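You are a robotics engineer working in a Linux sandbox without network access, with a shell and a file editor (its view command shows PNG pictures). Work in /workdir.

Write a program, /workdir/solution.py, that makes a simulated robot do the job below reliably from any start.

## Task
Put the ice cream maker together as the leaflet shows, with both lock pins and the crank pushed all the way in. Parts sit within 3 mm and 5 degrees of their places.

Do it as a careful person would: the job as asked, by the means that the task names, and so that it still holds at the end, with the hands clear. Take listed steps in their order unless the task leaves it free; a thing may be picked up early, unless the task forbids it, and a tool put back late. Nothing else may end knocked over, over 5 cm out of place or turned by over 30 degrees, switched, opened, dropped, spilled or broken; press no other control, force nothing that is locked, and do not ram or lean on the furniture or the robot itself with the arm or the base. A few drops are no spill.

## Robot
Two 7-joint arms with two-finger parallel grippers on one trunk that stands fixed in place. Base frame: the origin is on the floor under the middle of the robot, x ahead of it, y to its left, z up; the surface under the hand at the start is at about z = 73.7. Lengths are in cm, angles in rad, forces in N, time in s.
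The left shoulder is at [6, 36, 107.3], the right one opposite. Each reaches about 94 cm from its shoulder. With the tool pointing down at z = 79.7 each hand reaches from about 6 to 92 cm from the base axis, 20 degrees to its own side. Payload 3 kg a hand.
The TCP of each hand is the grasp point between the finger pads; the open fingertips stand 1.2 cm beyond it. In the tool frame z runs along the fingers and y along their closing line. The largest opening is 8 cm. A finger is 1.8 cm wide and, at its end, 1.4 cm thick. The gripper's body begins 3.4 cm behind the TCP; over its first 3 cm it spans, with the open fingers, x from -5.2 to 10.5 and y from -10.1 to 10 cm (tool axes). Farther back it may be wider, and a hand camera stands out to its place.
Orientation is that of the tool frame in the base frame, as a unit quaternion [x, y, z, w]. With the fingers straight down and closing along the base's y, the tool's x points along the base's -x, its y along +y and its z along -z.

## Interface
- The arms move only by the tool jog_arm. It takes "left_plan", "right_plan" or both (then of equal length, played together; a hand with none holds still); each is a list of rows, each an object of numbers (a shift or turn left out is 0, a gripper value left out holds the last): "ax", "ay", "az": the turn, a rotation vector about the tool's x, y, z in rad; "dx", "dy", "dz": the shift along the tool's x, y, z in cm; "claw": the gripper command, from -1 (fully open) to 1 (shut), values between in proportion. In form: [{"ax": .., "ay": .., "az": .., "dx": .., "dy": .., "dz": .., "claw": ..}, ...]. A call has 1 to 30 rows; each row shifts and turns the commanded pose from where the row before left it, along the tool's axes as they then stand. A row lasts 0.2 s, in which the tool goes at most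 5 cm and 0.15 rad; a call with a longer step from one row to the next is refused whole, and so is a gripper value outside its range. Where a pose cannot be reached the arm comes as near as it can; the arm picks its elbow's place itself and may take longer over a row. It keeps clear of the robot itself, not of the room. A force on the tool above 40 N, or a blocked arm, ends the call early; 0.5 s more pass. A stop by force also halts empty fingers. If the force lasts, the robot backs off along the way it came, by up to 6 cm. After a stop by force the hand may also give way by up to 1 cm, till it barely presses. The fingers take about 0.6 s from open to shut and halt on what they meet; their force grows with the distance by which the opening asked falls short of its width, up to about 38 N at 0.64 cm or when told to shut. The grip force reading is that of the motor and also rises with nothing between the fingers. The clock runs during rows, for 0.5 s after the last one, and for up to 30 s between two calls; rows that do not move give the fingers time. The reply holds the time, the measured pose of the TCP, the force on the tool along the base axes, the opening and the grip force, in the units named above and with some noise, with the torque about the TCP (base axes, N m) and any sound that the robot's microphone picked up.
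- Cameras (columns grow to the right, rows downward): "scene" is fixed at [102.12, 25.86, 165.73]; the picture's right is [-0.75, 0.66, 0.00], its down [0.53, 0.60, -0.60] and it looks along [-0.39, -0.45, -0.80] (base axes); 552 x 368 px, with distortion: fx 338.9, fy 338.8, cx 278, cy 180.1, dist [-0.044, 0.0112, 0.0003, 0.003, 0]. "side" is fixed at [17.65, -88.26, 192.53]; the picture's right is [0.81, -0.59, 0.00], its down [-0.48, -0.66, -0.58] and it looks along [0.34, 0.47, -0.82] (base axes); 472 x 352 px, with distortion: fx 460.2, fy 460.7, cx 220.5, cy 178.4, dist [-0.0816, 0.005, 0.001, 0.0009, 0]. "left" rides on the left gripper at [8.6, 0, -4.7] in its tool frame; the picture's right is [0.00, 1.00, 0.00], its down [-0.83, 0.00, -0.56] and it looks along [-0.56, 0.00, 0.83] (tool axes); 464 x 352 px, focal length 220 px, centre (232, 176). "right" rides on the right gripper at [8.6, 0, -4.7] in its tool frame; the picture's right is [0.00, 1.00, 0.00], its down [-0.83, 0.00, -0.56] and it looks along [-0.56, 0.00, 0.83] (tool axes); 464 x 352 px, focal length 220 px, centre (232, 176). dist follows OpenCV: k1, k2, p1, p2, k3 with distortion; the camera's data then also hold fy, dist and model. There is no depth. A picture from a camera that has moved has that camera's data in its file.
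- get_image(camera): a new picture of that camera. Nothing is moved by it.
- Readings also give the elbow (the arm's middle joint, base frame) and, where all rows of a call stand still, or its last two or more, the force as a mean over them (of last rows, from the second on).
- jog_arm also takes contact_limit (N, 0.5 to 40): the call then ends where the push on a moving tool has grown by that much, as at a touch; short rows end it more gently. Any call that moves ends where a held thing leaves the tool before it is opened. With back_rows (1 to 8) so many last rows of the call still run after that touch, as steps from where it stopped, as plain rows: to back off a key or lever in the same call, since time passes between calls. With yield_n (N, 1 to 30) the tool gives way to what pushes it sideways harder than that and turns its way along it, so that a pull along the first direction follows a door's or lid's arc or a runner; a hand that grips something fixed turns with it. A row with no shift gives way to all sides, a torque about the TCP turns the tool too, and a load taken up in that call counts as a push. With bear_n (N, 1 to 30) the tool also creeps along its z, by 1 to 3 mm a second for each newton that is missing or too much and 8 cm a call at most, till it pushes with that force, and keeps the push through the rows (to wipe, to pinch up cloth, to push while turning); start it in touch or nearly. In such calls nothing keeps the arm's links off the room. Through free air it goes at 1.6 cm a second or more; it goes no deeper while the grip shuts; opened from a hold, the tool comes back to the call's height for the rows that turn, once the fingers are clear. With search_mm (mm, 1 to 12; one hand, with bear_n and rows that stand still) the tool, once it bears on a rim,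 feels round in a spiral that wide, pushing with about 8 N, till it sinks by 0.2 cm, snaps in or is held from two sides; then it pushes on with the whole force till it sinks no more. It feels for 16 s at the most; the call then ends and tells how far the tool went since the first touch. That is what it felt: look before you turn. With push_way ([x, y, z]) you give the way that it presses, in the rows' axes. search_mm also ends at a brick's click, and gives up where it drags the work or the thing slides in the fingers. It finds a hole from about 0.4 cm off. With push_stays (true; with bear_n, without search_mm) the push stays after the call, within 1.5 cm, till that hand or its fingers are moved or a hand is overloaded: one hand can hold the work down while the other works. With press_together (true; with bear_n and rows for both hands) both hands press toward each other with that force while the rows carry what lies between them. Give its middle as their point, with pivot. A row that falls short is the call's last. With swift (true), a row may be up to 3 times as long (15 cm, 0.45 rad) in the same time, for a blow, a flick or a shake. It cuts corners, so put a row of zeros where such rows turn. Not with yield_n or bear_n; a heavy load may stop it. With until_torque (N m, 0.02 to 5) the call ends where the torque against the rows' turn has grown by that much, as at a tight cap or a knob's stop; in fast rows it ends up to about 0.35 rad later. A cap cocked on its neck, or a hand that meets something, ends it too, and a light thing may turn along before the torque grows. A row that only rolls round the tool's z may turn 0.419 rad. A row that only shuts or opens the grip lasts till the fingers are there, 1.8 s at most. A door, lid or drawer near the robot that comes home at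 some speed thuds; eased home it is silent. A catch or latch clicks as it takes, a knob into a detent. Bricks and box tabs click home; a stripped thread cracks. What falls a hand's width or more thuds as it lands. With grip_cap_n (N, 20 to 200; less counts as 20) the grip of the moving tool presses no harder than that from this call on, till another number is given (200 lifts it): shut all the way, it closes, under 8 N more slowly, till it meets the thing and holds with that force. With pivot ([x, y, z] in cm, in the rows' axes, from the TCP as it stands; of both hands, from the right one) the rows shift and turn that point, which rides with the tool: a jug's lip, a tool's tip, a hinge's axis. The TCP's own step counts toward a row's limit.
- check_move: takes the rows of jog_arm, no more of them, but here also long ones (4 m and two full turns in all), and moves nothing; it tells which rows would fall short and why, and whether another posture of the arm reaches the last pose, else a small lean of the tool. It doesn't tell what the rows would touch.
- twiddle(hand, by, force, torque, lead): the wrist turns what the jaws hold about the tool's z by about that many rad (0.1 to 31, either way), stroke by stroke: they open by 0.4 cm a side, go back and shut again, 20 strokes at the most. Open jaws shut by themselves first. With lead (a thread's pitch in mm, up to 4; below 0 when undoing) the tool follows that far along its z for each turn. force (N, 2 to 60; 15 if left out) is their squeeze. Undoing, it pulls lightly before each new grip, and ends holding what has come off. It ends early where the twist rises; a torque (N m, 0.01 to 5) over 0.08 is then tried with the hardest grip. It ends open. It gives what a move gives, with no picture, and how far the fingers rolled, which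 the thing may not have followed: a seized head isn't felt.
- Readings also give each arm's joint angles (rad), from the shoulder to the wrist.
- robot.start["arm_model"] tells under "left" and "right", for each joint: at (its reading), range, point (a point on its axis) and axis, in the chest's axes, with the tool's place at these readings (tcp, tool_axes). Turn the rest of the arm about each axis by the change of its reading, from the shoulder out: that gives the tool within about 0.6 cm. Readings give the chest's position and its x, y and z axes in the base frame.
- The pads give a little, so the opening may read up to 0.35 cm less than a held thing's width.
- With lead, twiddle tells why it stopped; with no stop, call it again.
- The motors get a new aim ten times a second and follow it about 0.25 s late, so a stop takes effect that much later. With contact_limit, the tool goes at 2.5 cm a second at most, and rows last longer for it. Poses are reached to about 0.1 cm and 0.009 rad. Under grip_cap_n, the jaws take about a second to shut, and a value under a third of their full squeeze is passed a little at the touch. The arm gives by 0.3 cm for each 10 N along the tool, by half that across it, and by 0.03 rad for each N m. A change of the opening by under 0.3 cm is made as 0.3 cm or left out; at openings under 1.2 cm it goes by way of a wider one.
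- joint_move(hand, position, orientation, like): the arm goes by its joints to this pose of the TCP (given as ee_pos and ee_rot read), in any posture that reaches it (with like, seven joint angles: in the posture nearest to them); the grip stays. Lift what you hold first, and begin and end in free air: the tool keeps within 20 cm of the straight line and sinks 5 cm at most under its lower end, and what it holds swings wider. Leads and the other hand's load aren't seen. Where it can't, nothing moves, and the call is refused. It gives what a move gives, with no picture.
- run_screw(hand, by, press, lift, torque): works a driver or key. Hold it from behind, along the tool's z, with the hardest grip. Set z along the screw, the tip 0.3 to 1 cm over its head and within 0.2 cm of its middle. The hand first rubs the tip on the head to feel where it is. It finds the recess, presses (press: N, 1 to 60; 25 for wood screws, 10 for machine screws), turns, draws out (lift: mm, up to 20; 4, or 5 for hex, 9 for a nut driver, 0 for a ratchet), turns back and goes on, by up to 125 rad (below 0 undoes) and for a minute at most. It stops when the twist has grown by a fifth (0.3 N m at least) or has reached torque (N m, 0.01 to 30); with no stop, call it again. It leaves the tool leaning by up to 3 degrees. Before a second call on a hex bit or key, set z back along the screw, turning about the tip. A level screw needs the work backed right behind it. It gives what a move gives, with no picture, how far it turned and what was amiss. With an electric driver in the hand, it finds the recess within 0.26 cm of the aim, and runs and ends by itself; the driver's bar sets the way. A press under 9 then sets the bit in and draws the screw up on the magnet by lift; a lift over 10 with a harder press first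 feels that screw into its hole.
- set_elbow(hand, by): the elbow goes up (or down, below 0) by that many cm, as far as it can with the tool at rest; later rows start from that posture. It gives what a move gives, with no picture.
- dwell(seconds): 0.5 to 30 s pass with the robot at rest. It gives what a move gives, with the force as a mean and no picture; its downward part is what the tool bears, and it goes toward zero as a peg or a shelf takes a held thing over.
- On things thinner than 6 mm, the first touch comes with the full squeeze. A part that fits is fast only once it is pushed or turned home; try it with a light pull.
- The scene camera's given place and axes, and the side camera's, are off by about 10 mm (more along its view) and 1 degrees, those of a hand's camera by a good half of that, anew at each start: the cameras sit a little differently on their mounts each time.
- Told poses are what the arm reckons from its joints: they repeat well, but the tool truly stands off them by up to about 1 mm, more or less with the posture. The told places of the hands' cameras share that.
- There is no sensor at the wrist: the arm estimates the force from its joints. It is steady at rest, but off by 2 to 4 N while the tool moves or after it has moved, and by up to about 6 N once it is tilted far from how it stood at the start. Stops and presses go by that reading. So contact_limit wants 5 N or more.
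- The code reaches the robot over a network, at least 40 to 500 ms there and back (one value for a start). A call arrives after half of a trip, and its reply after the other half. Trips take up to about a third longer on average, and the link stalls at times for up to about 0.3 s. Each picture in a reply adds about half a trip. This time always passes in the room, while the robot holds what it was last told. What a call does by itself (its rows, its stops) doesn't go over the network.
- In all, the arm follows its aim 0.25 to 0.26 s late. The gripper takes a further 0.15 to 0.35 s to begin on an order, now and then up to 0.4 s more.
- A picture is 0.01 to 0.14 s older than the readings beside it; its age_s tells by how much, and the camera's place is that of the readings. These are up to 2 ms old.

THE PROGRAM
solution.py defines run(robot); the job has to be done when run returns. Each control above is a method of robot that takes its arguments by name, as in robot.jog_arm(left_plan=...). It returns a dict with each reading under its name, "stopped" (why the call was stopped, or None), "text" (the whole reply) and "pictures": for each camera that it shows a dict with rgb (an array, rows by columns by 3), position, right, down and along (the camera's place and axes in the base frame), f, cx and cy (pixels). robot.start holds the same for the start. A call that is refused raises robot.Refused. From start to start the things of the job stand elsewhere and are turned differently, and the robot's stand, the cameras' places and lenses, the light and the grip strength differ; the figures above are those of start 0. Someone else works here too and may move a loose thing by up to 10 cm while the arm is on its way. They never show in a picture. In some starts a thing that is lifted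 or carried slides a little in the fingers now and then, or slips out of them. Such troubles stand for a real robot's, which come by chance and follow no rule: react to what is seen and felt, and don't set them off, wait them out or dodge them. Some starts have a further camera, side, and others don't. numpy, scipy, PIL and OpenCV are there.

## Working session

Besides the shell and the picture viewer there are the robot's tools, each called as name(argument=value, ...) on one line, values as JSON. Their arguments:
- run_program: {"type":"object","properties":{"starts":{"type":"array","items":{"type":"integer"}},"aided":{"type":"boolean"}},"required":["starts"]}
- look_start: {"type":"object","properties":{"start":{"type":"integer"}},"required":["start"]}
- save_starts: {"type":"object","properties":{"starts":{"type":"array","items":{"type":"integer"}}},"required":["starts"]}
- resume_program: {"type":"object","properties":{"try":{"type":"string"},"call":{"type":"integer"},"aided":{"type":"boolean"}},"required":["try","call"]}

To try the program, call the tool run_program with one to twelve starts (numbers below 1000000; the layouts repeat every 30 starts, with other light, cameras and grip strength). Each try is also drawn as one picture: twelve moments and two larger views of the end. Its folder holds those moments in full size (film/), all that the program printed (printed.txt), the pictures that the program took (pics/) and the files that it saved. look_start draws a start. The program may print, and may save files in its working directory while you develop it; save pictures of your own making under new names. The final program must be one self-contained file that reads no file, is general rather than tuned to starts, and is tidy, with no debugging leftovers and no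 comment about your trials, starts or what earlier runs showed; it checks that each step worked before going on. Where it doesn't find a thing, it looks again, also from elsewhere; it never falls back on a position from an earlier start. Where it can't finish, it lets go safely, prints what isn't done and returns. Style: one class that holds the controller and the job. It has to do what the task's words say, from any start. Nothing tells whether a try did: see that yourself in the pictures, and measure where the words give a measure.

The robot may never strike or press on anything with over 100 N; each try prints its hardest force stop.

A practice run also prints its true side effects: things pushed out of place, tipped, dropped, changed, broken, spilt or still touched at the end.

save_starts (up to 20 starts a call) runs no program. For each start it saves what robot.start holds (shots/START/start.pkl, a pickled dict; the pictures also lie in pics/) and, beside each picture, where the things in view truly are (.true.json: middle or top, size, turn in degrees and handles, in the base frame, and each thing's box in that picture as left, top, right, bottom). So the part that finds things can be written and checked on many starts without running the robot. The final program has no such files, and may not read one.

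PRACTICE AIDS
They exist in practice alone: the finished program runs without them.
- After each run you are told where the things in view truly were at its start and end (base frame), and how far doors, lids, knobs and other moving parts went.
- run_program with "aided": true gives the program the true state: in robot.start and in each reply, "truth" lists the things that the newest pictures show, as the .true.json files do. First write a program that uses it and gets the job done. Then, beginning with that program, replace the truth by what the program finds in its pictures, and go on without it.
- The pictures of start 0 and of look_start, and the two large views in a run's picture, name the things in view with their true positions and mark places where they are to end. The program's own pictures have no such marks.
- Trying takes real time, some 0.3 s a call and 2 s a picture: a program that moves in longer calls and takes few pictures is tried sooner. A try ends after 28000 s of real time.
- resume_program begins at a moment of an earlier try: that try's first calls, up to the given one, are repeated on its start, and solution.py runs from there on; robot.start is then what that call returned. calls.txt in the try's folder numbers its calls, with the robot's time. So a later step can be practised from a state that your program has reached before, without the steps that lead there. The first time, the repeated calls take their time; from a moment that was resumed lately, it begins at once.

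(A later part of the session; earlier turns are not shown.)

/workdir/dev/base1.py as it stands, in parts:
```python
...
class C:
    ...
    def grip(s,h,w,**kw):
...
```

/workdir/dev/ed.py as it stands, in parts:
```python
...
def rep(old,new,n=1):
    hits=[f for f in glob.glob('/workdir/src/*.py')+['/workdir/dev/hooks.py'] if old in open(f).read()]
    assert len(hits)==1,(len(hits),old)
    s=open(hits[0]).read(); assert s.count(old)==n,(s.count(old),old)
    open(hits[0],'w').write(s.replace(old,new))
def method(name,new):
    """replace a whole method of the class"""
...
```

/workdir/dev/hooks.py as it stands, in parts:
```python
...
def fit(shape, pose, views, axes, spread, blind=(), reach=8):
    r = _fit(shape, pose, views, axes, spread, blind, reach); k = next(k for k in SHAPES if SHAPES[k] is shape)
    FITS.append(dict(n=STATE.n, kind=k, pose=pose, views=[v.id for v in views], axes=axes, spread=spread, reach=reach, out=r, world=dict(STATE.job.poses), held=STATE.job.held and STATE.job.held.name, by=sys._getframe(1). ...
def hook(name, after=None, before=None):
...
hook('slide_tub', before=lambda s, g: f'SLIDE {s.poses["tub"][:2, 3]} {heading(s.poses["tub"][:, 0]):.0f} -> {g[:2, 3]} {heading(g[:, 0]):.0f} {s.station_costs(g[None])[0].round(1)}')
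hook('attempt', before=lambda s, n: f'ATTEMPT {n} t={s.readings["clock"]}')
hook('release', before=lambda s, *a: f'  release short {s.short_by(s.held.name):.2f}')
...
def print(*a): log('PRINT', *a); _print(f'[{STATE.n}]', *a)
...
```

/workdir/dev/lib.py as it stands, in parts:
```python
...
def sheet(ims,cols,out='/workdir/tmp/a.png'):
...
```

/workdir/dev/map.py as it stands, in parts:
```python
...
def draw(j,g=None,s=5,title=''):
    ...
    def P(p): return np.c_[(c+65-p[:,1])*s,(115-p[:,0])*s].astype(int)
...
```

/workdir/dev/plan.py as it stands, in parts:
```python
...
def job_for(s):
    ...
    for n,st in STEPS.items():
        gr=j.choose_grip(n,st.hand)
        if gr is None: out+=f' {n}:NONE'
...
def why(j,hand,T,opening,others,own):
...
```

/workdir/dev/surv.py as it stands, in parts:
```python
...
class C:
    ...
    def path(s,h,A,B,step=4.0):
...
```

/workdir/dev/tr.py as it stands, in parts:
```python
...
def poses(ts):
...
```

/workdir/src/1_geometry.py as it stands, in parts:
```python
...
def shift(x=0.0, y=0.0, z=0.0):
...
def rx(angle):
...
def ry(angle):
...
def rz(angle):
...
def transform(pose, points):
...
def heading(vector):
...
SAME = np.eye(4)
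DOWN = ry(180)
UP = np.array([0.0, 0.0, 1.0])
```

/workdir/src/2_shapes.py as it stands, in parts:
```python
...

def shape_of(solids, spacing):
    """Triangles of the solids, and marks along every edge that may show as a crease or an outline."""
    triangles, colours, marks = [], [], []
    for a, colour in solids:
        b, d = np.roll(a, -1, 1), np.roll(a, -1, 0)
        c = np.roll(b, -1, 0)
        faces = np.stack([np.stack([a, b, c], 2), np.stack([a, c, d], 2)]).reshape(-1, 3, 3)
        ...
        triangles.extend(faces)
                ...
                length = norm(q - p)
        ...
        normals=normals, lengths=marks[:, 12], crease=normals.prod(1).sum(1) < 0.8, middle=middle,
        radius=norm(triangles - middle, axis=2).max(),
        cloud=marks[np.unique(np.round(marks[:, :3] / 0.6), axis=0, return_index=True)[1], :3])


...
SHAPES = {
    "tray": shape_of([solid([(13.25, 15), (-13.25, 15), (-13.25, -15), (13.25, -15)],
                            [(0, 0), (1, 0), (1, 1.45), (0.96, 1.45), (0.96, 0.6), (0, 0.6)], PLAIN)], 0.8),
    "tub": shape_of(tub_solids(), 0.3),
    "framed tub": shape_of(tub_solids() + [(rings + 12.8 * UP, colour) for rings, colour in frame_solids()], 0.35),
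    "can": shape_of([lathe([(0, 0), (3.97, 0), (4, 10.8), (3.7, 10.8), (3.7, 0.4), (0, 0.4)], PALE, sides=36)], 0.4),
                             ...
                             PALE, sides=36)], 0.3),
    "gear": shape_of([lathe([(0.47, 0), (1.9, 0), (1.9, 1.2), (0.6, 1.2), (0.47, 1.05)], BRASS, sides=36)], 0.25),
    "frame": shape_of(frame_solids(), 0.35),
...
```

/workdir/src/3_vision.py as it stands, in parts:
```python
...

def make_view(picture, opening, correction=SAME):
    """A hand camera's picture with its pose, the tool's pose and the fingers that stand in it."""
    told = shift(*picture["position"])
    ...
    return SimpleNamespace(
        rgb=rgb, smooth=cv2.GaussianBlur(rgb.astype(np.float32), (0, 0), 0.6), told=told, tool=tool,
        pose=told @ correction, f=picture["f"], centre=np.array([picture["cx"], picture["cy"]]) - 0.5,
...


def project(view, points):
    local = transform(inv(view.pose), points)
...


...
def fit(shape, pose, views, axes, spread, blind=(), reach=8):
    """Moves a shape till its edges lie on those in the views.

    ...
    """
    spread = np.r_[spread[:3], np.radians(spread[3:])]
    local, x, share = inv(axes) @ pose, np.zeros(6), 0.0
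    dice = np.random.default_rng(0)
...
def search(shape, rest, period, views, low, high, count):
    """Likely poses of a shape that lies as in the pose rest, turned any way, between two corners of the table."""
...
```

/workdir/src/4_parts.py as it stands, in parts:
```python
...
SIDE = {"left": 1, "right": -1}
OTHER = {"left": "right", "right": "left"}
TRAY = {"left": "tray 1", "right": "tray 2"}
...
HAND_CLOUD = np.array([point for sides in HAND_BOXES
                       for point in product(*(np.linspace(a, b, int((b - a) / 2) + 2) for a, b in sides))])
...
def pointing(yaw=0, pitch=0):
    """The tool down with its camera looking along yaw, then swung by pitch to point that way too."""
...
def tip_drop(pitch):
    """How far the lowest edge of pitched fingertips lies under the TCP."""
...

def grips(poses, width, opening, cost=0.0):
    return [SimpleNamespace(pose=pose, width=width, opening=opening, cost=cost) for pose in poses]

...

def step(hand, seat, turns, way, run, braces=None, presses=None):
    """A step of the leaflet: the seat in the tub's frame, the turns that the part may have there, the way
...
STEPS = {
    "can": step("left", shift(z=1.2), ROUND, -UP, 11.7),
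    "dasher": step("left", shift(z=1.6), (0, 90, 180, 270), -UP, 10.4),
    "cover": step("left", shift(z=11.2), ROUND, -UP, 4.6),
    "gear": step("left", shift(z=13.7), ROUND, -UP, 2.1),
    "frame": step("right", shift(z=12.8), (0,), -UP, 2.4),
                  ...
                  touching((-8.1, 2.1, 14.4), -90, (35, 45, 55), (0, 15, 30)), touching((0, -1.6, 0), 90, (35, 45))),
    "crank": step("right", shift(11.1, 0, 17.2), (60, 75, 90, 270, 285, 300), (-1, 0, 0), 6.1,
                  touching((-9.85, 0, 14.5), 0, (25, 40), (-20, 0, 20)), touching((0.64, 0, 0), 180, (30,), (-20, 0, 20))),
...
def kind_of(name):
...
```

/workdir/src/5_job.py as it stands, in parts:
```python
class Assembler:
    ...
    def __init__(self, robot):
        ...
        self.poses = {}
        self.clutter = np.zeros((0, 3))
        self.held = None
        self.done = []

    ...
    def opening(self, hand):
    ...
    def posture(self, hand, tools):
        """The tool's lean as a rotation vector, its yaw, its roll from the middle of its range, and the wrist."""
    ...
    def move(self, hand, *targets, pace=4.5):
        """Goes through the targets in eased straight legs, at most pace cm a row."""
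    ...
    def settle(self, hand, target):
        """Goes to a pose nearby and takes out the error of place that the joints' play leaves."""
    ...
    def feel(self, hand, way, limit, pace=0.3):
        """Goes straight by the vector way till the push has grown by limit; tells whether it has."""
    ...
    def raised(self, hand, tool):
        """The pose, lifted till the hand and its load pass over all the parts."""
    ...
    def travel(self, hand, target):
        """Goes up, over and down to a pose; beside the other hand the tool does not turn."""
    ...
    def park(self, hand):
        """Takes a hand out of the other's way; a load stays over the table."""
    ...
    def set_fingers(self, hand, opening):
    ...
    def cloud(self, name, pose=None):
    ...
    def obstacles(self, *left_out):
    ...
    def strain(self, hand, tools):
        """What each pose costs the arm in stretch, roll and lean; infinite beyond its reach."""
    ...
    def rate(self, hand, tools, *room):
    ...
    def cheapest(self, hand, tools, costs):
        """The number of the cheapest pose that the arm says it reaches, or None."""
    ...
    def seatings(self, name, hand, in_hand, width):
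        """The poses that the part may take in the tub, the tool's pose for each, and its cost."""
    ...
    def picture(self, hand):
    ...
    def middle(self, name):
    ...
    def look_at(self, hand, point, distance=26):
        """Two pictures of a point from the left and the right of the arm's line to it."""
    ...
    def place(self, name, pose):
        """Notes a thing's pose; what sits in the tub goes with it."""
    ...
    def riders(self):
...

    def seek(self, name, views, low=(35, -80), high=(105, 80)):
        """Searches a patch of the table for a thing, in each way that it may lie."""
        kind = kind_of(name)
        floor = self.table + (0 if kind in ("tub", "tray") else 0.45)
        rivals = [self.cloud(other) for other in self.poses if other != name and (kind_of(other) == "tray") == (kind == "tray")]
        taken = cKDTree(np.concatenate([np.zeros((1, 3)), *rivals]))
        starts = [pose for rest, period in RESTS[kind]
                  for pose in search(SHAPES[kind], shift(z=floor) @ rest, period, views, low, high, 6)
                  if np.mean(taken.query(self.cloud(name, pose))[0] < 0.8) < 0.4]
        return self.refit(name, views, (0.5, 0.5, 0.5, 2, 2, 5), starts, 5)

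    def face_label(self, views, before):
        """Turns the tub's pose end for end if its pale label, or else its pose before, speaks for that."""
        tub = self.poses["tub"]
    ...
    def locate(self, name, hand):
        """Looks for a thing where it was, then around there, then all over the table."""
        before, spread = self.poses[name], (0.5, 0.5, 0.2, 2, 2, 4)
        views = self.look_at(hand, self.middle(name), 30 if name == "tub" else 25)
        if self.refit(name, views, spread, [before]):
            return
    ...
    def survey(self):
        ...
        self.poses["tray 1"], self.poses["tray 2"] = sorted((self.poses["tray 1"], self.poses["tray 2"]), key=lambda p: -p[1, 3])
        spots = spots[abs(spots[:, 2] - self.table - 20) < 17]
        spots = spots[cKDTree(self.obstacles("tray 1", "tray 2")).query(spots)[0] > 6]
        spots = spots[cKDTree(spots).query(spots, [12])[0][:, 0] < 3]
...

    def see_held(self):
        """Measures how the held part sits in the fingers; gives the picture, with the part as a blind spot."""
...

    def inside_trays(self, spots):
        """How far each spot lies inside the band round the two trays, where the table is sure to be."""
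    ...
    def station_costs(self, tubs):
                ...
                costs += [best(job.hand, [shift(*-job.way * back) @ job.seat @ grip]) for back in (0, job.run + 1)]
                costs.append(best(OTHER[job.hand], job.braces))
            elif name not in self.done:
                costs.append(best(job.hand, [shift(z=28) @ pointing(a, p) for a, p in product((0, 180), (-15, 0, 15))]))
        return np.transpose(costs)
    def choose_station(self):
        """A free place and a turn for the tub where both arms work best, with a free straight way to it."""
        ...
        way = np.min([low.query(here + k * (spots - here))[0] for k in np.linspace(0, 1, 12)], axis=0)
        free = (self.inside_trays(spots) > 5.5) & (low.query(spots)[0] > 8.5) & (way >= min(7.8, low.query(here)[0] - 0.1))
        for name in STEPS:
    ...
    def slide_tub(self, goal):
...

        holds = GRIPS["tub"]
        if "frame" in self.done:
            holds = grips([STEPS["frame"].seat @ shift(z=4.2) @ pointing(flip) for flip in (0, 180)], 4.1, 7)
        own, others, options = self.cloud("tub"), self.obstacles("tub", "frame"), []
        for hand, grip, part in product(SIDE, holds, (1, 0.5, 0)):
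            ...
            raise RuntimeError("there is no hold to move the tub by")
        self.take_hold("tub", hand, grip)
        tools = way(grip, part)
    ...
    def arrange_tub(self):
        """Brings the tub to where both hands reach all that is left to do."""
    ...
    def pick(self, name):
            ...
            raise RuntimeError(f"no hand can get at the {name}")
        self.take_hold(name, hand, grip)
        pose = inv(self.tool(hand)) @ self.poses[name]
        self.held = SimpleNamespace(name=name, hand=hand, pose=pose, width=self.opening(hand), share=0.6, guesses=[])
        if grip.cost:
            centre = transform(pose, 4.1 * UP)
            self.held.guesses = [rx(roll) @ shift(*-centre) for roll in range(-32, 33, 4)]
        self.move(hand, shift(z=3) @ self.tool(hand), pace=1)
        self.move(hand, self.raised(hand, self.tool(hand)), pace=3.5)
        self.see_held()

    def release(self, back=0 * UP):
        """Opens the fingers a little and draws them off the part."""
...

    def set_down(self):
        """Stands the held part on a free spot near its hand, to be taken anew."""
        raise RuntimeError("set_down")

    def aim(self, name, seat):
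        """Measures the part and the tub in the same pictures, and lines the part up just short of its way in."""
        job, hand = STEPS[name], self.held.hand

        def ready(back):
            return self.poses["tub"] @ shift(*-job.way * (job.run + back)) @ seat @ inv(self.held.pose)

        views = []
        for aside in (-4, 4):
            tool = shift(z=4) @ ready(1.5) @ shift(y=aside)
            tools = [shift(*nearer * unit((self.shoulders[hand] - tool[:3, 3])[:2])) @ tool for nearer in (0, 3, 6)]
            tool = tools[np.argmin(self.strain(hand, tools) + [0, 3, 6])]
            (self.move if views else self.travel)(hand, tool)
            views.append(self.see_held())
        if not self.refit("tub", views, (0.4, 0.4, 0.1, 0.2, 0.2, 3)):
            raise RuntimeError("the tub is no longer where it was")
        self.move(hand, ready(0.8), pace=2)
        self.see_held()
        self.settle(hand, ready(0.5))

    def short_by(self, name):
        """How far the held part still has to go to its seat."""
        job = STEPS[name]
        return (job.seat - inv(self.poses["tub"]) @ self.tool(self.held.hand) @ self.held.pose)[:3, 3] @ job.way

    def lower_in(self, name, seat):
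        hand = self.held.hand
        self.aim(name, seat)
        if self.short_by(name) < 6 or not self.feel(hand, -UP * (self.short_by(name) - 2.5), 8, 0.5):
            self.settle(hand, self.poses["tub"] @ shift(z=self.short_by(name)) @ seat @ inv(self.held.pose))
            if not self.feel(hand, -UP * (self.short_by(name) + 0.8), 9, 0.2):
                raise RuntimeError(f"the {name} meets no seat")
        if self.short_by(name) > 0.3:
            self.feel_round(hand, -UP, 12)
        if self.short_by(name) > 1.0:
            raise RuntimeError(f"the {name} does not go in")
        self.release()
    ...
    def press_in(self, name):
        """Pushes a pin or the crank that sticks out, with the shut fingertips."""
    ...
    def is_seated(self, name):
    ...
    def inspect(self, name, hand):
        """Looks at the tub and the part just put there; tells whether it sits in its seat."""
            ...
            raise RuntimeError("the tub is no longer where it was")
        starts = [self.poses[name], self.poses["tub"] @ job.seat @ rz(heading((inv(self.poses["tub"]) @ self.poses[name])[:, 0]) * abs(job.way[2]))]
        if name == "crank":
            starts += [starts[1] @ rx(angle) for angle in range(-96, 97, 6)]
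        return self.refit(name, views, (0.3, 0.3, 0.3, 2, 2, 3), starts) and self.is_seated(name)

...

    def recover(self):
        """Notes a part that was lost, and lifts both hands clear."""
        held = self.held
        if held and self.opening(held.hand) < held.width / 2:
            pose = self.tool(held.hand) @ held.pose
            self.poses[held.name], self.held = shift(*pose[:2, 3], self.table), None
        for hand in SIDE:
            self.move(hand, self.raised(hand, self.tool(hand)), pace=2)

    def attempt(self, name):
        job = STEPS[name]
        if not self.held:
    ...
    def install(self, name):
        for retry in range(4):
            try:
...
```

View /workdir/tmp/a.png

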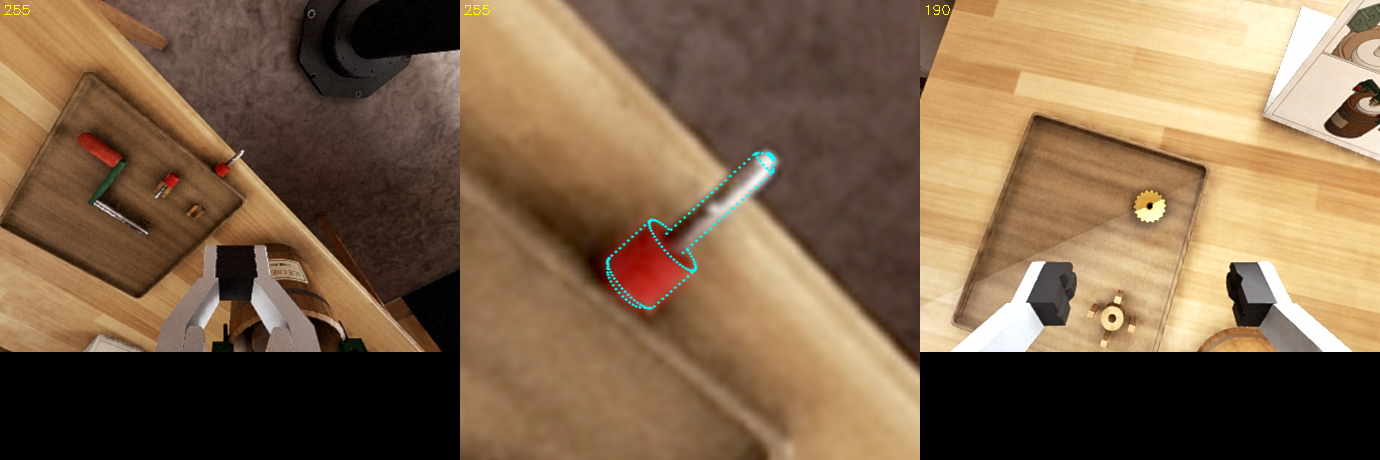

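```bash
cd /workdir/dev && cp -r ../src ../tmp/src_015 && cat > /tmp/e.py <<'E'
import sys; sys.path.insert(0,'/workdir/dev')
from ed import *
# --- coarse views for the gear
rep('''def shape_of(solids, spacing):
    """Triangles of the solids, and marks along every edge that may show as a crease or an outline."""''',
'''def shape_of(solids, spacing, grain=0.0):
    """Triangles of the solids, and marks along every edge that may show as a crease or an outline.

    grain is the size of the details that the solids leave out.
    """''')
rep('''        radius=norm(triangles - middle, axis=2).max(),
''','''        radius=norm(triangles - middle, axis=2).max(), grain=grain,
''')
rep("BRASS, sides=36)], 0.25),","BRASS, sides=36)], 0.25, 0.2),")
rep('''def project(view, points):''','''def shrunk(view, factor):
    if factor <= 1:
        return view
    rgb = cv2.resize(view.rgb, None, fx=1 / factor, fy=1 / factor, interpolation=cv2.INTER_AREA)
    return SimpleNamespace(**dict(vars(view), rgb=rgb, smooth=smoothed(rgb), f=view.f / factor,
                                  centre=(view.centre + 0.5) / factor - 0.5))


def project(view, points):''')
rep("smooth=cv2.GaussianBlur(rgb.astype(np.float32), (0, 0), 0.6), told","smooth=smoothed(rgb), told")
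rep('''def make_view(picture, opening, correction=SAME):
    """A hand''','''def smoothed(rgb):
    return cv2.GaussianBlur(rgb.astype(np.float32), (0, 0), 0.6)


def make_view(picture, opening, correction=SAME):
    """A hand''')
rep('''    spread = np.r_[spread[:3], np.radians(spread[3:])]
''','''    views = [shrunk(view, shape.grain * view.f / norm((view.pose - pose)[:3, 3])) for view in views]
    spread = np.r_[spread[:3], np.radians(spread[3:])]
''')
# --- grips and rests
s=open('/workdir/src/4_parts.py').read()
a=s.index('def grips('); b=s.index('def step(')
s=s[:a]+'''def grips(poses, width, opening, cost=0.0, guesses=()):
    """Tool poses in a part's frame, each also with the hand turned round; guesses are ways it may then settle."""
    return [SimpleNamespace(pose=pose @ rz(flip), width=width, opening=opening, cost=cost, guesses=list(guesses))
            for pose, flip in product(poses, HALVES)]


# A grip that costs this much only serves to fetch a part, which is then taken anew.
FETCH = 25
ROUND = range(0, 360, 30)
HALVES = (0, 180)
PITCHES = (0, -10, 10, -20, 20, -30, 30, -40, 40)
GRIPS = {
    "tub": grips([rz(a) @ shift(0, 7.25, z) @ DOWN for a, z in product(range(0, 360, 15), (11.6, 12.9))
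                  if abs(a % 180 - 90) > 25], 1.0, 3.2),
    "framed tub": grips([shift(z=17) @ DOWN], 4.1, 7),
    "can": grips([rz(a) @ shift(0, 3.85, 10.1) @ pointing(0, p) for a, p in product(ROUND, PITCHES)], 0.38, 2)
    + grips([rz(a) @ shift(0, 3.85, 10.4) @ pointing(0, p) for a, p in product(HALVES, (-62, -50, 50, 62))], 0.38, 2, FETCH),
    "dasher": grips([shift(z=13) @ pointing(a, p) for a, p in product((0, 45, 90, 135), PITCHES)], 0.8, 4)
    + grips([shift(z=1.1) @ pointing(a, p) for a, p in product((45, 135, 225, 315), (90, 105, 120))], 0.8, 3, FETCH),
    "cover": grips([shift(z=1.42 + tip_drop(p)) @ pointing(a, p) for a, p in product(ROUND[:6], PITCHES)], 2.3, 5),
    "gear": grips([shift(z=0.2 + tip_drop(p)) @ pointing(a, p) for a, p in product(ROUND[:6], PITCHES)], 4.0, 6.5),
    "frame": grips([shift(z=4.2) @ pointing(a, p) for a, p in product((0, -25, 25), PITCHES)], 4.1, 7)
    + grips([rz(a) @ shift(0, -short, 4.1) @ rx(roll) @ DOWN for a, short, roll in product(HALVES, (0.7, 1.4), (20, 25, 30))],
            4.5, 8, 6, [rx(roll) for roll in range(-32, 33, 4)])
    + grips([rz(a) @ shift(x, -1.1, 1.6) @ pointing(90, p) for a, x, p in product(HALVES, (-8.1, 8.1), (35, 42))], 2.4, 4.2, FETCH)
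    + grips([rz(a) @ shift(x, 0, z) @ rx(90) @ pointing(0, p)
             for (a, x, z), p in product(((0, -8.1, 1.7), (180, 8.1, 1.7)), PITCHES[:7])], 3.38, 5.5, FETCH),
    "pin": grips([shift(0, -1.5, tip_drop(p) - 0.72) @ pointing(90, p) for p in (0, 10, 15, 20, 25, 30, 40)], 1.5, 3.2)
    + grips([shift(0, y, tip_drop(p) - 0.6) @ pointing(90, p) for y, p in product((-1.4, -0.8, -0.2), PITCHES)], 1.5, 2.4, FETCH)
    + grips([shift(0, 0.8, tip_drop(p) - 0.6) @ pointing(0, p) for p in PITCHES], 4.7, 6, FETCH + 2),
    "crank": grips([rx(90 * side) @ shift(0.32, -1.75 * side, tip_drop(p) - 0.85) @ pointing(90, p)
                    for side, p in product((1, -1), PITCHES)], 0.72, 2.2),
}
# How a thing may lie on a level top, as it should first, and by what turn about the upright it looks the same (0: by any).
RESTS = {
    "tray": [(SAME, 180)],
    "tub": [(SAME, 180)],
    "can": [(SAME, 0), (shift(z=4) @ ry(90), 360)],
    "dasher": [(SAME, 90), (shift(z=2.58) @ ry(90) @ rz(45), 360)],
    "cover": [(SAME, 0)],
    "gear": [(SAME, 0)],
    "frame": [(SAME, 360), *((shift(z=2.08) @ ry(7) @ rx(side), 360) for side in (90, -90))],
    "pin": [(shift(z=0.8), 360)],
    "crank": [(shift(z=1) @ rx(side), 360) for side in (-90, 90)],
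}


'''+s[b:]
open('/workdir/src/4_parts.py','w').write(s)

rep('''        self.clutter = np.zeros((0, 3))
''','''        self.clutter = np.zeros((0, 3))
        self.racks = np.zeros((0, 3))
''')
method('choose_grip','''
    def seat_costs(self, name, hand):
        """What each grip costs at the seat; where it does not serve there, what a fetch costs."""
        return np.array([min(FETCH, grip.cost + self.seatings(name, hand, inv(grip.pose), grip.width)[2].min())
                         if grip.cost < FETCH else grip.cost for grip in GRIPS[kind_of(name)]])

    def grip_costs(self, name, hand, pose, more=np.zeros((0, 3))):
        """What each grip costs on a part at a pose."""
        others, own = np.concatenate([self.obstacles(name), more]), self.cloud(name, pose)
        return np.concatenate([self.rate(hand, [pose @ grip.pose], grip.opening, others, own) for grip in GRIPS[kind_of(name)]])

    def choose_grip(self, name, hand):
        choices, pose = GRIPS[kind_of(name)], self.poses[name]
        costs = self.grip_costs(name, hand, pose) + self.seat_costs(name, hand)
        best = self.cheapest(hand, [pose @ grip.pose for grip in choices], costs)
        return None if best is None else choices[best]

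    def free_places(self, name):
        """Poses in which a part can lie on a tray or between the trays, clear of everything."""
        taken = cKDTree(np.concatenate([self.obstacles(name), self.racks])[:, :2])
        trays = np.concatenate([self.cloud(tray) for tray in TRAY.values()])[:, :2]
        dice = np.random.default_rng(0)
        spots = dice.uniform(trays.min(0), trays.max(0), (2000, 2))
        for spot, (rest, _) in product(spots[self.inside(spots, *TRAY.values()) > 6], RESTS[kind_of(name)]):
            on_tray = any(abs(transform(inv(self.poses[tray]), [*spot, self.table])).max() < 15 for tray in TRAY.values())
            pose = shift(*spot, self.table + 0.6 * on_tray) @ rz(dice.uniform(0, 360)) @ rest
            if taken.query(self.cloud(name, pose)[::5, :2])[0].min() > 1.5:
                yield pose
''')
method('refit','''
    def refit(self, name, views, spread, starts=None, needed=0.24):
        """Fits a thing from its last pose or from given ones, and keeps the result if the views confirm it."""
        shape, screens = SHAPES[kind_of(name)], self.screens(name)
        if name == "tub":
            spread = (*spread[:3], 0.002, 0.002, spread[5])
            if "frame" in self.done:
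                shape, screens = SHAPES["framed tub"], self.screens("tub", "frame")
        fits = [fit(shape, start, views, shift(*transform(start, shape.middle)), spread, screens, 7 if len(views) < 3 else 5)
                for start in ([self.poses[name]] if starts is None else starts)]
        pose, share = max(fits, key=lambda result: result[1], default=(None, 0))
        if share > needed:
            self.place(name, pose)
        return share > needed
''')
method('seek','''
    def seek(self, name, views, low=(35, -80), high=(105, 80)):
        """Searches a patch of the table for a thing; one that was seen before may since have fallen over."""
        kind = kind_of(name)
        floor = self.table + (0 if kind in ("tub", "tray") else 0.45)
        rivals = [other for other in self.poses if other != name and (kind_of(other) == "tray") == (kind == "tray")]
        taken = cKDTree(np.concatenate([np.zeros((1, 3)), *map(self.cloud, rivals)]))
        starts = [pose for rest, period in RESTS[kind][:None if name in self.poses else 1]
                  for pose in search(SHAPES[kind], shift(z=floor) @ rest, period, views, low, high, 6)
                  if np.mean(taken.query(self.cloud(name, pose))[0] < 0.8) < 0.4
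                  and not ("tub" in rivals and norm((pose - self.poses["tub"])[:2, 3]) < 7.5)]
        return self.refit(name, views, (0.5, 0.5, 0.5, 4, 4, 5), starts, 0.3)
''')
rep('''        before, spread = self.poses[name], (0.5, 0.5, 0.2, 2, 2, 4)
        views = self.look_at(hand, self.middle(name), 30 if name == "tub" else 25)
        if self.refit(name, views, spread, [before]):''','''        before, spread = self.poses[name], (0.5, 0.5, 0.25, 3, 3, 4)
        views = self.look_at(hand, self.middle(name), 30 if name == "tub" else 25)
        if self.refit(name, views, spread, needed=0.3):''')
rep('''        spots = spots[abs(spots[:, 2] - self.table - 20) < 17]
''','''        self.racks = np.concatenate([self.cloud(name) for name in ("dasher", "pin 1", "pin 2", "crank")])
        spots = spots[abs(spots[:, 2] - self.table - 20) < 17]
''')
method('see_held','''
    def see_held(self, guesses=()):
        """Measures how the held part sits in the fingers; gives the picture, with the part as a blind spot."""
        held, view = self.held, self.picture(self.held.hand)
        kind = kind_of(held.name)

        def best_fit(slides):
            return max((fit(SHAPES[kind], view.tool @ slide @ held.pose, [view], view.tool, (0.2, 0.1, 0.25, 1.5, 3, 2))
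                        for slide in slides), key=lambda result: result[1])

        pose, share = best_fit([SAME])
        if kind == "pin" or share < 0.8 * held.share:
            # A pin is seen end on, where a wide search for its tilt would go astray.
            swings = [SAME] if kind == "pin" else [shift(x) @ ry(a) for x, a in product((-0.4, 0, 0.4), (-16, -8, 0, 8, 16))]
            rival, rival_share = best_fit([shift(z=z) @ swing for z, swing in product((-0.2, 0.2, 0.5), swings)] + list(guesses))
            if rival_share > 1.1 * share:
                pose, share = rival, rival_share
        held.pose, held.share = inv(view.tool) @ pose, share
        view.blind = np.concatenate([view.blind, transform(pose, SHAPES[kind].triangles)])
        return view
''')
method('inside_trays','''
    def inside(self, spots, *names):
        """How far each spot lies inside a band stretched round some things."""
        sides = ConvexHull(np.concatenate([self.cloud(name) for name in names])[:, :2]).equations
        return -(spots @ sides[:, :2].T + sides[:, 2]).max(1)
''')
rep("self.inside_trays(spots) > 5.5","self.inside(spots, *TRAY.values()) > 5.5")
rep('''                costs.append(best(OTHER[job.hand], job.braces))
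''','''                costs.append(best(OTHER[job.hand], job.braces))
                costs.append(3 * (21 - norm((tubs - self.poses[name])[:, :2, 3], axis=1)).clip(0) * (name not in self.riders()))
''')
rep('''        holds = GRIPS["tub"]
        if "frame" in self.done:
            holds = grips([STEPS["frame"].seat @ shift(z=4.2) @ pointing(flip) for flip in (0, 180)], 4.1, 7)
''','''        holds = GRIPS["framed tub" if "frame" in self.done else "tub"]
''')
method('take_hold','''
    def take_hold(self, name, hand, grip, stand_off=5):
        """Comes near, makes sure that the thing is still there, and shuts the fingers on it."""
        self.set_fingers(hand, grip.opening)
        self.travel(hand, self.raised(hand, self.poses[name] @ grip.pose @ shift(z=-stand_off)))
        for approach in (self.move, self.settle):
            if not self.refit(name, [self.picture(hand)], (0.4, 0.4, 0.08, 0.5, 0.5, 3)):
                raise RuntimeError(f"the {name} is no longer where it was")
            tool = self.poses[name] @ grip.pose
            approach(hand, tool @ shift(z=-4))
        if self.feel(hand, (tool - self.tool(hand))[:3, 3], 7):
            if norm((tool - self.tool(hand))[:3, 3]) > 0.5:
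                tips = [(0, side * (grip.opening / 2 + 0.7), 1.2) for side in (1, -1)]
                self.clutter = np.concatenate([self.clutter, transform(self.tool(hand), tips)])
                raise RuntimeError(f"the fingers met something on the way to the {name}")
            self.move(hand, self.tool(hand) @ shift(z=-0.15))
        self.set_fingers(hand, 0)
        if not -0.2 - 0.15 * grip.width < self.opening(hand) - grip.width < 0.4 + 0.1 * grip.width:
            self.set_fingers(hand, grip.opening)
            raise RuntimeError(f"the fingers did not get the {name}")
        return SimpleNamespace(name=name, hand=hand, pose=inv(self.tool(hand)) @ self.poses[name], width=self.opening(hand),
                               share=0.6, fetched=grip.cost >= FETCH)
''')
rep('''        self.take_hold(name, hand, grip)
        pose = inv(self.tool(hand)) @ self.poses[name]
        self.held = SimpleNamespace(name=name, hand=hand, pose=pose, width=self.opening(hand), share=0.6, guesses=[])
        if grip.cost:
            centre = transform(pose, 4.1 * UP)
            self.held.guesses = [rx(roll) @ shift(*-centre) for roll in range(-32, 33, 4)]
        self.move(hand, shift(z=3) @ self.tool(hand), pace=1)
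        self.move(hand, self.raised(hand, self.tool(hand)), pace=3.5)
        self.see_held()
''','''        self.held = self.take_hold(name, hand, grip)
        self.move(hand, shift(z=3) @ self.tool(hand), pace=1)
        self.move(hand, self.raised(hand, self.tool(hand)), pace=3.5)
        centring = shift(*-transform(self.held.pose, grip.pose[2, 3] * UP))
        self.see_held([guess @ centring for guess in grip.guesses])
''')
method('set_down','''
    def set_down(self):
        """Puts the held part on the free spot from which it is best taken anew, or else back where it was."""
        name, hand, in_hand = self.held.name, self.held.hand, self.held.pose
        self.park(OTHER[hand])
        taker, others = STEPS[name].hand, self.obstacles(name)
        places = np.array([self.poses[name], *(self.free_places(name) if name != "dasher" else [])])
        tools = places @ inv(in_hand)
        costs = self.rate(hand, tools, self.held.width + 1, others) + 100 * (np.arange(len(places)) == 0)
        onward = self.seat_costs(name, taker)
        handy = self.strain(taker, [shift(*place[:3, 3]) @ DOWN for place in places]) < 1
        for i in np.flatnonzero(handy & (costs < 100))[:25]:
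            costs[i] += min(0, (self.grip_costs(name, taker, places[i]) + onward).min() - 50)
        best = self.cheapest(hand, tools, costs)
        if best is None:
            raise RuntimeError(f"there is no place to put the {name} down")
        self.travel(hand, shift(z=5) @ tools[best])
        self.see_held()
        self.settle(hand, shift(z=5) @ places[best] @ inv(self.held.pose))
        self.feel(hand, -6.5 * UP, 7, 0.25)
        self.release()

    def hand_over(self):
        """Lets the other hand take the held part by a grip that serves at the seat; tells whether there was one."""
        name, giver, taker = self.held.name, self.held.hand, OTHER[self.held.hand]
        spot = shift(*self.poses["tub"][:3, 3] + [0, 0, 36])
        offers = [spot @ rz(-SIDE[giver] * way) @ pointing(0, lean) @ rz(roll)
                  for way, lean, roll in product((45, 70, 95), (45, 65), range(0, 360, 45))]
        onward = self.seat_costs(name, taker)
        onward[onward >= FETCH] = np.inf
        takes = [self.grip_costs(name, taker, offer @ self.held.pose, transform(offer, HAND_CLOUD)) + onward for offer in offers]
        self.park(taker)
        best = self.cheapest(giver, offers, self.strain(giver, offers) + np.min(takes, axis=1))
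        if best is None:
            return False
        self.travel(giver, offers[best])
        self.see_held()
        origin, self.poses[name] = self.poses[name], self.tool(giver) @ self.held.pose
        try:
            held = self.take_hold(name, taker, GRIPS[kind_of(name)][takes[best].argmin()], 12)
            self.release()
        finally:
            self.poses[name] = origin
        self.held = held
        self.park(giver)
        self.see_held()
        return True
''')
method('recover','''
    def recover(self):
        """Notes a part that was lost or has shifted badly, and lifts both hands clear."""
        held = self.held
        if held and self.opening(held.hand) < 0.15:
            self.poses[held.name], self.held = shift(*self.tool(held.hand)[:2, 3], self.table + 0.6), None
        elif held and (self.opening(held.hand) < held.width / 2 or held.share < 0.15):
            held.width, held.fetched = self.opening(held.hand), True
        for hand in SIDE:
            self.move(hand, self.raised(hand, self.tool(hand)), pace=2)
''')
method('attempt','''
    def choose_seat(self):
        """The pose in the tub that the held part is best brought to, or None if it has to be taken anew."""
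        held = self.held
        seats, tools, costs = self.seatings(held.name, held.hand, held.pose, held.width)
        best = None if held.fetched else self.cheapest(held.hand, tools, costs)
        return None if best is None else seats[best]

    def attempt(self, name):
        """Takes a part a stage further; tells whether it then sits in its seat."""
        job = STEPS[name]
        if not self.held:
            self.arrange_tub()
            self.locate(name, job.hand)
            if job.braces and name in self.riders():
                self.press_in(name)
                return self.inspect(name, job.hand)
            if self.is_seated(name):
                return True
            self.pick(name)
        seat = self.choose_seat()
        if seat is None and name in ("dasher", "frame") and self.hand_over():
            seat = self.choose_seat()
        if seat is None:
            self.set_down()
            return False
        hand = self.held.hand
        (self.push_in if job.braces else self.lower_in)(name, seat)
        return self.inspect(name, hand)
''')
rep("for retry in range(4):","for retry in range(6):")
rep("shift(11.1, 0, 17.2), (60, 75, 90, 270, 285, 300), (-1, 0, 0), 6.1,","shift(10.9, 0, 17.2), (60, 75, 90, 270, 285, 300), (-1, 0, 0), 6.3,")
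rep('''        starts = [self.poses[name], self.poses["tub"] @ job.seat @ rz(heading((inv(self.poses["tub"]) @ self.poses[name])[:, 0]) * abs(job.way[2]))]
        if name == "crank":
            starts += [starts[1] @ rx(angle) for angle in range(-96, 97, 6)]
''','''        seat = self.poses["tub"] @ job.seat
        starts = [self.poses[name], shift(*(seat - self.poses[name])[:3, 3]) @ self.poses[name]]
        if job.braces:
            swings = range(-96, 97, 6) if name == "crank" else (0,)
            starts += [seat @ shift(*-job.way * short) @ rx(angle) for short, angle in product((0, 0.8), swings)]
''')
# --- hooks
rep("by=sys._getframe(1).f_code.co_name))","by='fit_from' if any(sys._getframe(i).f_code.co_name == 'best_fit' for i in (1, 2)) else 'refit'))")
rep("hook('attempt',","hook('hand_over', lambda s, r, fs: f'HANDOVER {r}', lambda s: 'HANDOVER')\nhook('set_down', before=lambda s: 'SETDOWN')\nhook('attempt',")
E
python /tmp/e.py && export OMP_NUM_THREADS=1 OPENBLAS_NUM_THREADS=1 && (python plan.py 17 19 20 3 21 & python plan.py 1 5 8 0 2; wait)
```

```text
17 [81.4  8. ]->[67.9  8. ] -40 max 5.2@0 | can:0/0/1 das:0/0/0 cov:10/0/1 gea:10/0/1 fra:40/10/inf pin:10/0/6 pin:10/0/3 cra:20/0/3 13s
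1 [81.3 16.5]->[66.3 10.5] -50 max 3.7@5 | can:0/0/1 das:0/0/0 cov:0/0/1 gea:0/0/0 fra:30/7/1 pin:10/0/6 pin:15/0/3 cra:20/0/3 14s
5 [70.5 29.1]->[57.  27.6] -70 max 10.2@5 | can:0/0/1 das:0/0/0 cov:0/0/1 gea:0/0/0 fra:30/3/1 pin:10/0/4 pin:25/1/7 cra:10/0/3 13s
19 [77.7 14.2]->[61.2 15.7] -70 max 1.8@8 | can:0/0/1 das:0/0/0 cov:0/0/1 gea:0/0/0 fra:20/1/1 pin:10/0/4 pin:20/1/4 cra:10/0/2 14s
20 [83.5 16.2]->[65.5 16.2] -70 max 5.5@5 | can:0/0/1 das:0/0/0 cov:0/0/1 gea:10/1/1 frame:NONE pin:10/0/8 pin:20/0/5 cra:20/1/3 12s
8 [76.9 20.2]->[61.9 18.7] -70 max 3.2@5 | can:0/0/1 das:0/0/0 cov:10/0/1 gea:0/0/0 fra:20/3/1 pin:10/0/4 pin:20/1/5 cra:10/0/2 13s
3 [ 79.1 -10.1]->[68.6 -1.1] -40 max 10.7@8 | can:0/0/1 das:0/0/0 cov:30/2/2 gea:40/8/2 fra:0/0/1 pin:10/0/13 pin:10/0/3 cra:10/0/2 11s
0 [ 75.4 -29.1]->[ 60.4 -12.6] -30 max 2.1@8 | can:0/0/1 das:0/0/0 cov:40/12/4 gea:30/5/1 fra:0/0/1 pin:10/0/4 pin:10/0/3 cra:10/0/2 12s
21 [78.8 -3.3]->[68.3 -4.8] -30 max 8.6@0 | can:0/0/1 das:10/0/0 cov:30/2/2 gea:40/5/2 fra:10/1/1 pin:10/0/9 pin:10/0/3 cra:10/0/2 10s
2 [ 76.1 -14.1]->[ 64.1 -11.1] -30 max 4.8@8 | can:0/0/1 das:10/0/0 cov:30/6/2 gea:40/7/2 fra:0/0/1 pin:10/0/7 pin:10/0/3 cra:10/0/2 11s
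```

```bash
cd /workdir/dev && export OMP_NUM_THREADS=1 OPENBLAS_NUM_THREADS=1; cat > /tmp/a.py <<'E'
import sys; sys.path.insert(0,'/workdir/dev')
from map import *
ims=[]
for s in (20,17):
    j=job_for(s); j.poses['tub']=j.choose_station(); P=j.poses['frame']; print(s,P[:3,3],heading(P[:,0]),'bearing',heading(P[:3,3]-j.shoulders['right']),[norm((P[:3,3]-j.shoulders[h])[:2]) for h in SIDE])
    ims.append(draw(j,title=str(s)))
    for h in SIDE:
      o=[]
      for g in GRIPS['frame']:
        T=P@g.pose; w=j.posture(h,T)[3]
        if norm(w-j.shoulders[h])<73 and T[2,2]<-0.5: o.append(f"{h} {g.cost} {g.pose[:3,3]} {g.pose[:3,2]} "+why(j,h,T,g.opening,j.obstacles('frame'),j.cloud('frame')))
      print('\n'.join(o))
sheet(ims,2)
E
python /tmp/a.py | cut -c1-175
```

```text
20 [ 93.5 -16.3  73.7] -81.0 bearing 12.693002369095359 [np.float64(101.94235724172755), np.float64(89.70219729750214)]

right 6 [ 0.  -0.7  4.1] [ 0.    0.5  -0.87] strain inf roll -139 stretch 72.8 boxes [0.  2.6 5.  4.8 6.1] fing 1.11 fore 15 low 1.9
right 6 [ 0.  -0.7  4.1] [ 0.    0.5  -0.87] strain inf roll 41 stretch 72.8 boxes [0.  2.6 3.5 4.8 8.8] fing 1.11 fore 15 low 1.9
right 6 [ 0.  -1.4  4.1] [ 0.    0.5  -0.87] strain inf roll -139 stretch 72.1 boxes [0.  2.9 5.4 5.1 6.1] fing 0.72 fore 15 low 1.9
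right 6 [ 0.  -1.4  4.1] [ 0.    0.5  -0.87] strain inf roll 41 stretch 72.1 boxes [0.  2.9 3.8 5.1 8.8] fing 0.72 fore 15 low 1.9
right 25 [-8.1 -1.1  1.6] [ 0.    0.67 -0.74] strain inf roll -54 stretch 72.7 boxes [0.  3.2 0.  0.  4.1] fing 2.89 fore 9 low -2.2
right 25 [-8.1 -1.1  1.6] [ 0.    0.67 -0.74] strain inf roll 126 stretch 72.7 boxes [0.  1.2 6.2 5.4 4.6] fing 2.89 fore 9 low 1.3
right 25 [ 8.1 -1.1  1.6] [ 0.    0.57 -0.82] strain inf roll -43 stretch 72.2 boxes [0.  1.6 0.  0.9 6.3] fing 0.15 fore 12 low -0.8
right 25 [ 8.1 -1.1  1.6] [ 0.    0.57 -0.82] strain inf roll 137 stretch 72.2 boxes [0.  0.7 4.3 3.8 5.4] fing 0.15 fore 12 low 2.1
right 25 [ 8.1 -1.1  1.6] [ 0.    0.67 -0.74] strain 12.0 roll -43 stretch 71.7 boxes [0. 2. 0. 0. 5.] fing 0.03 fore 10 low -2.2
right 25 [ 8.1 -1.1  1.6] [ 0.    0.67 -0.74] strain 14.0 roll 137 stretch 71.7 boxes [0.  0.1 4.3 4.2 4.1] fing 0.03 fore 10 low 1.3
17 [ 89.6 -21.1  75.1] 91.0 bearing 10.111151955064432 [np.float64(101.24179077831447), np.float64(84.9290303724233)]

right 0.0 [0.  0.  4.2] [ 0.45 -0.21 -0.87] strain inf roll 11 stretch 72.0 boxes [1.4 2.4 1.7 3.6 7.9] fing 1.51 fore 19 low 3.4
right 0.0 [0.  0.  4.2] [ 0.45 -0.21 -0.87] strain inf roll -169 stretch 72.0 boxes [1.4 2.1 6.2 4.6 7.9] fing 1.51 fore 19 low 5.9
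right 0.0 [0.  0.  4.2] [ 0.58 -0.27 -0.77] strain 10.2 roll 11 stretch 71.2 boxes [1.3 2.3 1.3 2.6 6.4] fing 1.55 fore 17 low 1.4
right 0.0 [0.  0.  4.2] [ 0.58 -0.27 -0.77] strain inf roll -169 stretch 71.2 boxes [1.3 1.1 6.5 4.4 6.4] fing 1.55 fore 17 low 4.8
right 6 [0.  0.7 4.1] [-0.   -0.34 -0.94] strain 8.1 roll -144 stretch 69.9 boxes [1.7 2.6 3.4 4.8 9. ] fing 0.00 fore 19 low 4.4
right 6 [0.  0.7 4.1] [-0.   -0.34 -0.94] strain 5.6 roll 36 stretch 69.9 boxes [1.7 2.6 5.1 4.8 9.3] fing 0.00 fore 19 low 4.4
right 6 [0.  0.7 4.1] [-0.   -0.42 -0.91] strain 6.2 roll -144 stretch 68.8 boxes [1.7 2.6 3.4 4.8 7.9] fing 0.00 fore 18 low 3.5
right 6 [0.  0.7 4.1] [-0.   -0.42 -0.91] strain 3.8 roll 36 stretch 68.8 boxes [1.7 2.6 5.1 4.8 9.3] fing 0.00 fore 18 low 3.5
right 6 [0.  0.7 4.1] [-0.   -0.5  -0.87] strain 5.3 roll -144 stretch 67.9 boxes [1.4 2.6 3.5 4.8 6.8] fing 0.00 fore 17 low 2.5
right 6 [0.  0.7 4.1] [-0.   -0.5  -0.87] strain 2.8 roll 36 stretch 67.9 boxes [1.4 2.6 5.  4.8 9.3] fing 0.00 fore 17 low 2.5
right 6 [0.  1.4 4.1] [-0.   -0.34 -0.94] strain 6.7 roll -144 stretch 69.3 boxes [1.9 2.8 3.6 5.  9.1] fing 0.00 fore 19 low 4.4
right 6 [0.  1.4 4.1] [-0.   -0.34 -0.94] strain 4.2 roll 36 stretch 69.3 boxes [1.9 2.8 5.3 5.  9.5] fing 0.00 fore 19 low 4.4
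right 6 [0.  1.4 4.1] [-0.   -0.42 -0.91] strain 5.3 roll -144 stretch 68.2 boxes [1.8 2.9 3.7 5.1 8. ] fing 0.00 fore 18 low 3.5
right 6 [0.  1.4 4.1] [-0.   -0.42 -0.91] strain 2.8 roll 36 stretch 68.2 boxes [1.8 2.9 5.3 5.1 9.6] fing 0.00 fore 18 low 3.5
right 6 [0.  1.4 4.1] [-0.   -0.5  -0.87] strain 4.6 roll -144 stretch 67.3 boxes [1.  2.9 3.9 5.1 6.9] fing 0.00 fore 17 low 2.5
right 6 [0.  1.4 4.1] [-0.   -0.5  -0.87] strain 2.1 roll 36 stretch 67.3 boxes [1.  2.9 5.4 5.1 9.4] fing 0.00 fore 17 low 2.5
right 25 [8.1 1.1 1.6] [-0.   -0.57 -0.82] strain 5.1 roll -60 stretch 69.2 boxes [0.  1.6 0.  1.5 6.3] fing 0.58 fore 13 low -0.2
right 25 [8.1 1.1 1.6] [-0.   -0.57 -0.82] strain 6.2 roll 120 stretch 69.2 boxes [0.  2.5 4.3 3.8 4. ] fing 0.58 fore 13 low 2.7
right 25 [8.1 1.1 1.6] [-0.   -0.67 -0.74] strain 4.6 roll -60 stretch 68.6 boxes [0.  2.  0.  0.6 5.1] fing 0.58 fore 11 low -1.6
right 25 [8.1 1.1 1.6] [-0.   -0.67 -0.74] strain 5.7 roll 120 stretch 68.6 boxes [0.  2.2 4.3 4.2 4. ] fing 0.58 fore 11 low 1.9
right 25 [-8.1  1.1  1.6] [-0.   -0.57 -0.82] strain 2.0 roll -49 stretch 66.5 boxes [0.  3.1 0.  1.5 6. ] fing 1.52 fore 13 low -0.2
right 25 [-8.1  1.1  1.6] [-0.   -0.57 -0.82] strain 3.6 roll 131 stretch 66.5 boxes [0.  2.1 6.  5.3 6. ] fing 1.52 fore 13 low 2.7
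right 25 [-8.1  1.1  1.6] [-0.   -0.67 -0.74] strain 2.2 roll -49 stretch 66.0 boxes [0.  3.2 0.  0.6 4.6] fing 1.52 fore 10 low -1.6
right 25 [-8.1  1.1  1.6] [-0.   -0.67 -0.74] strain 3.9 roll 131 stretch 66.0 boxes [0.  2.1 6.2 5.3 4.6] fing 1.52 fore 10 low 1.9
```

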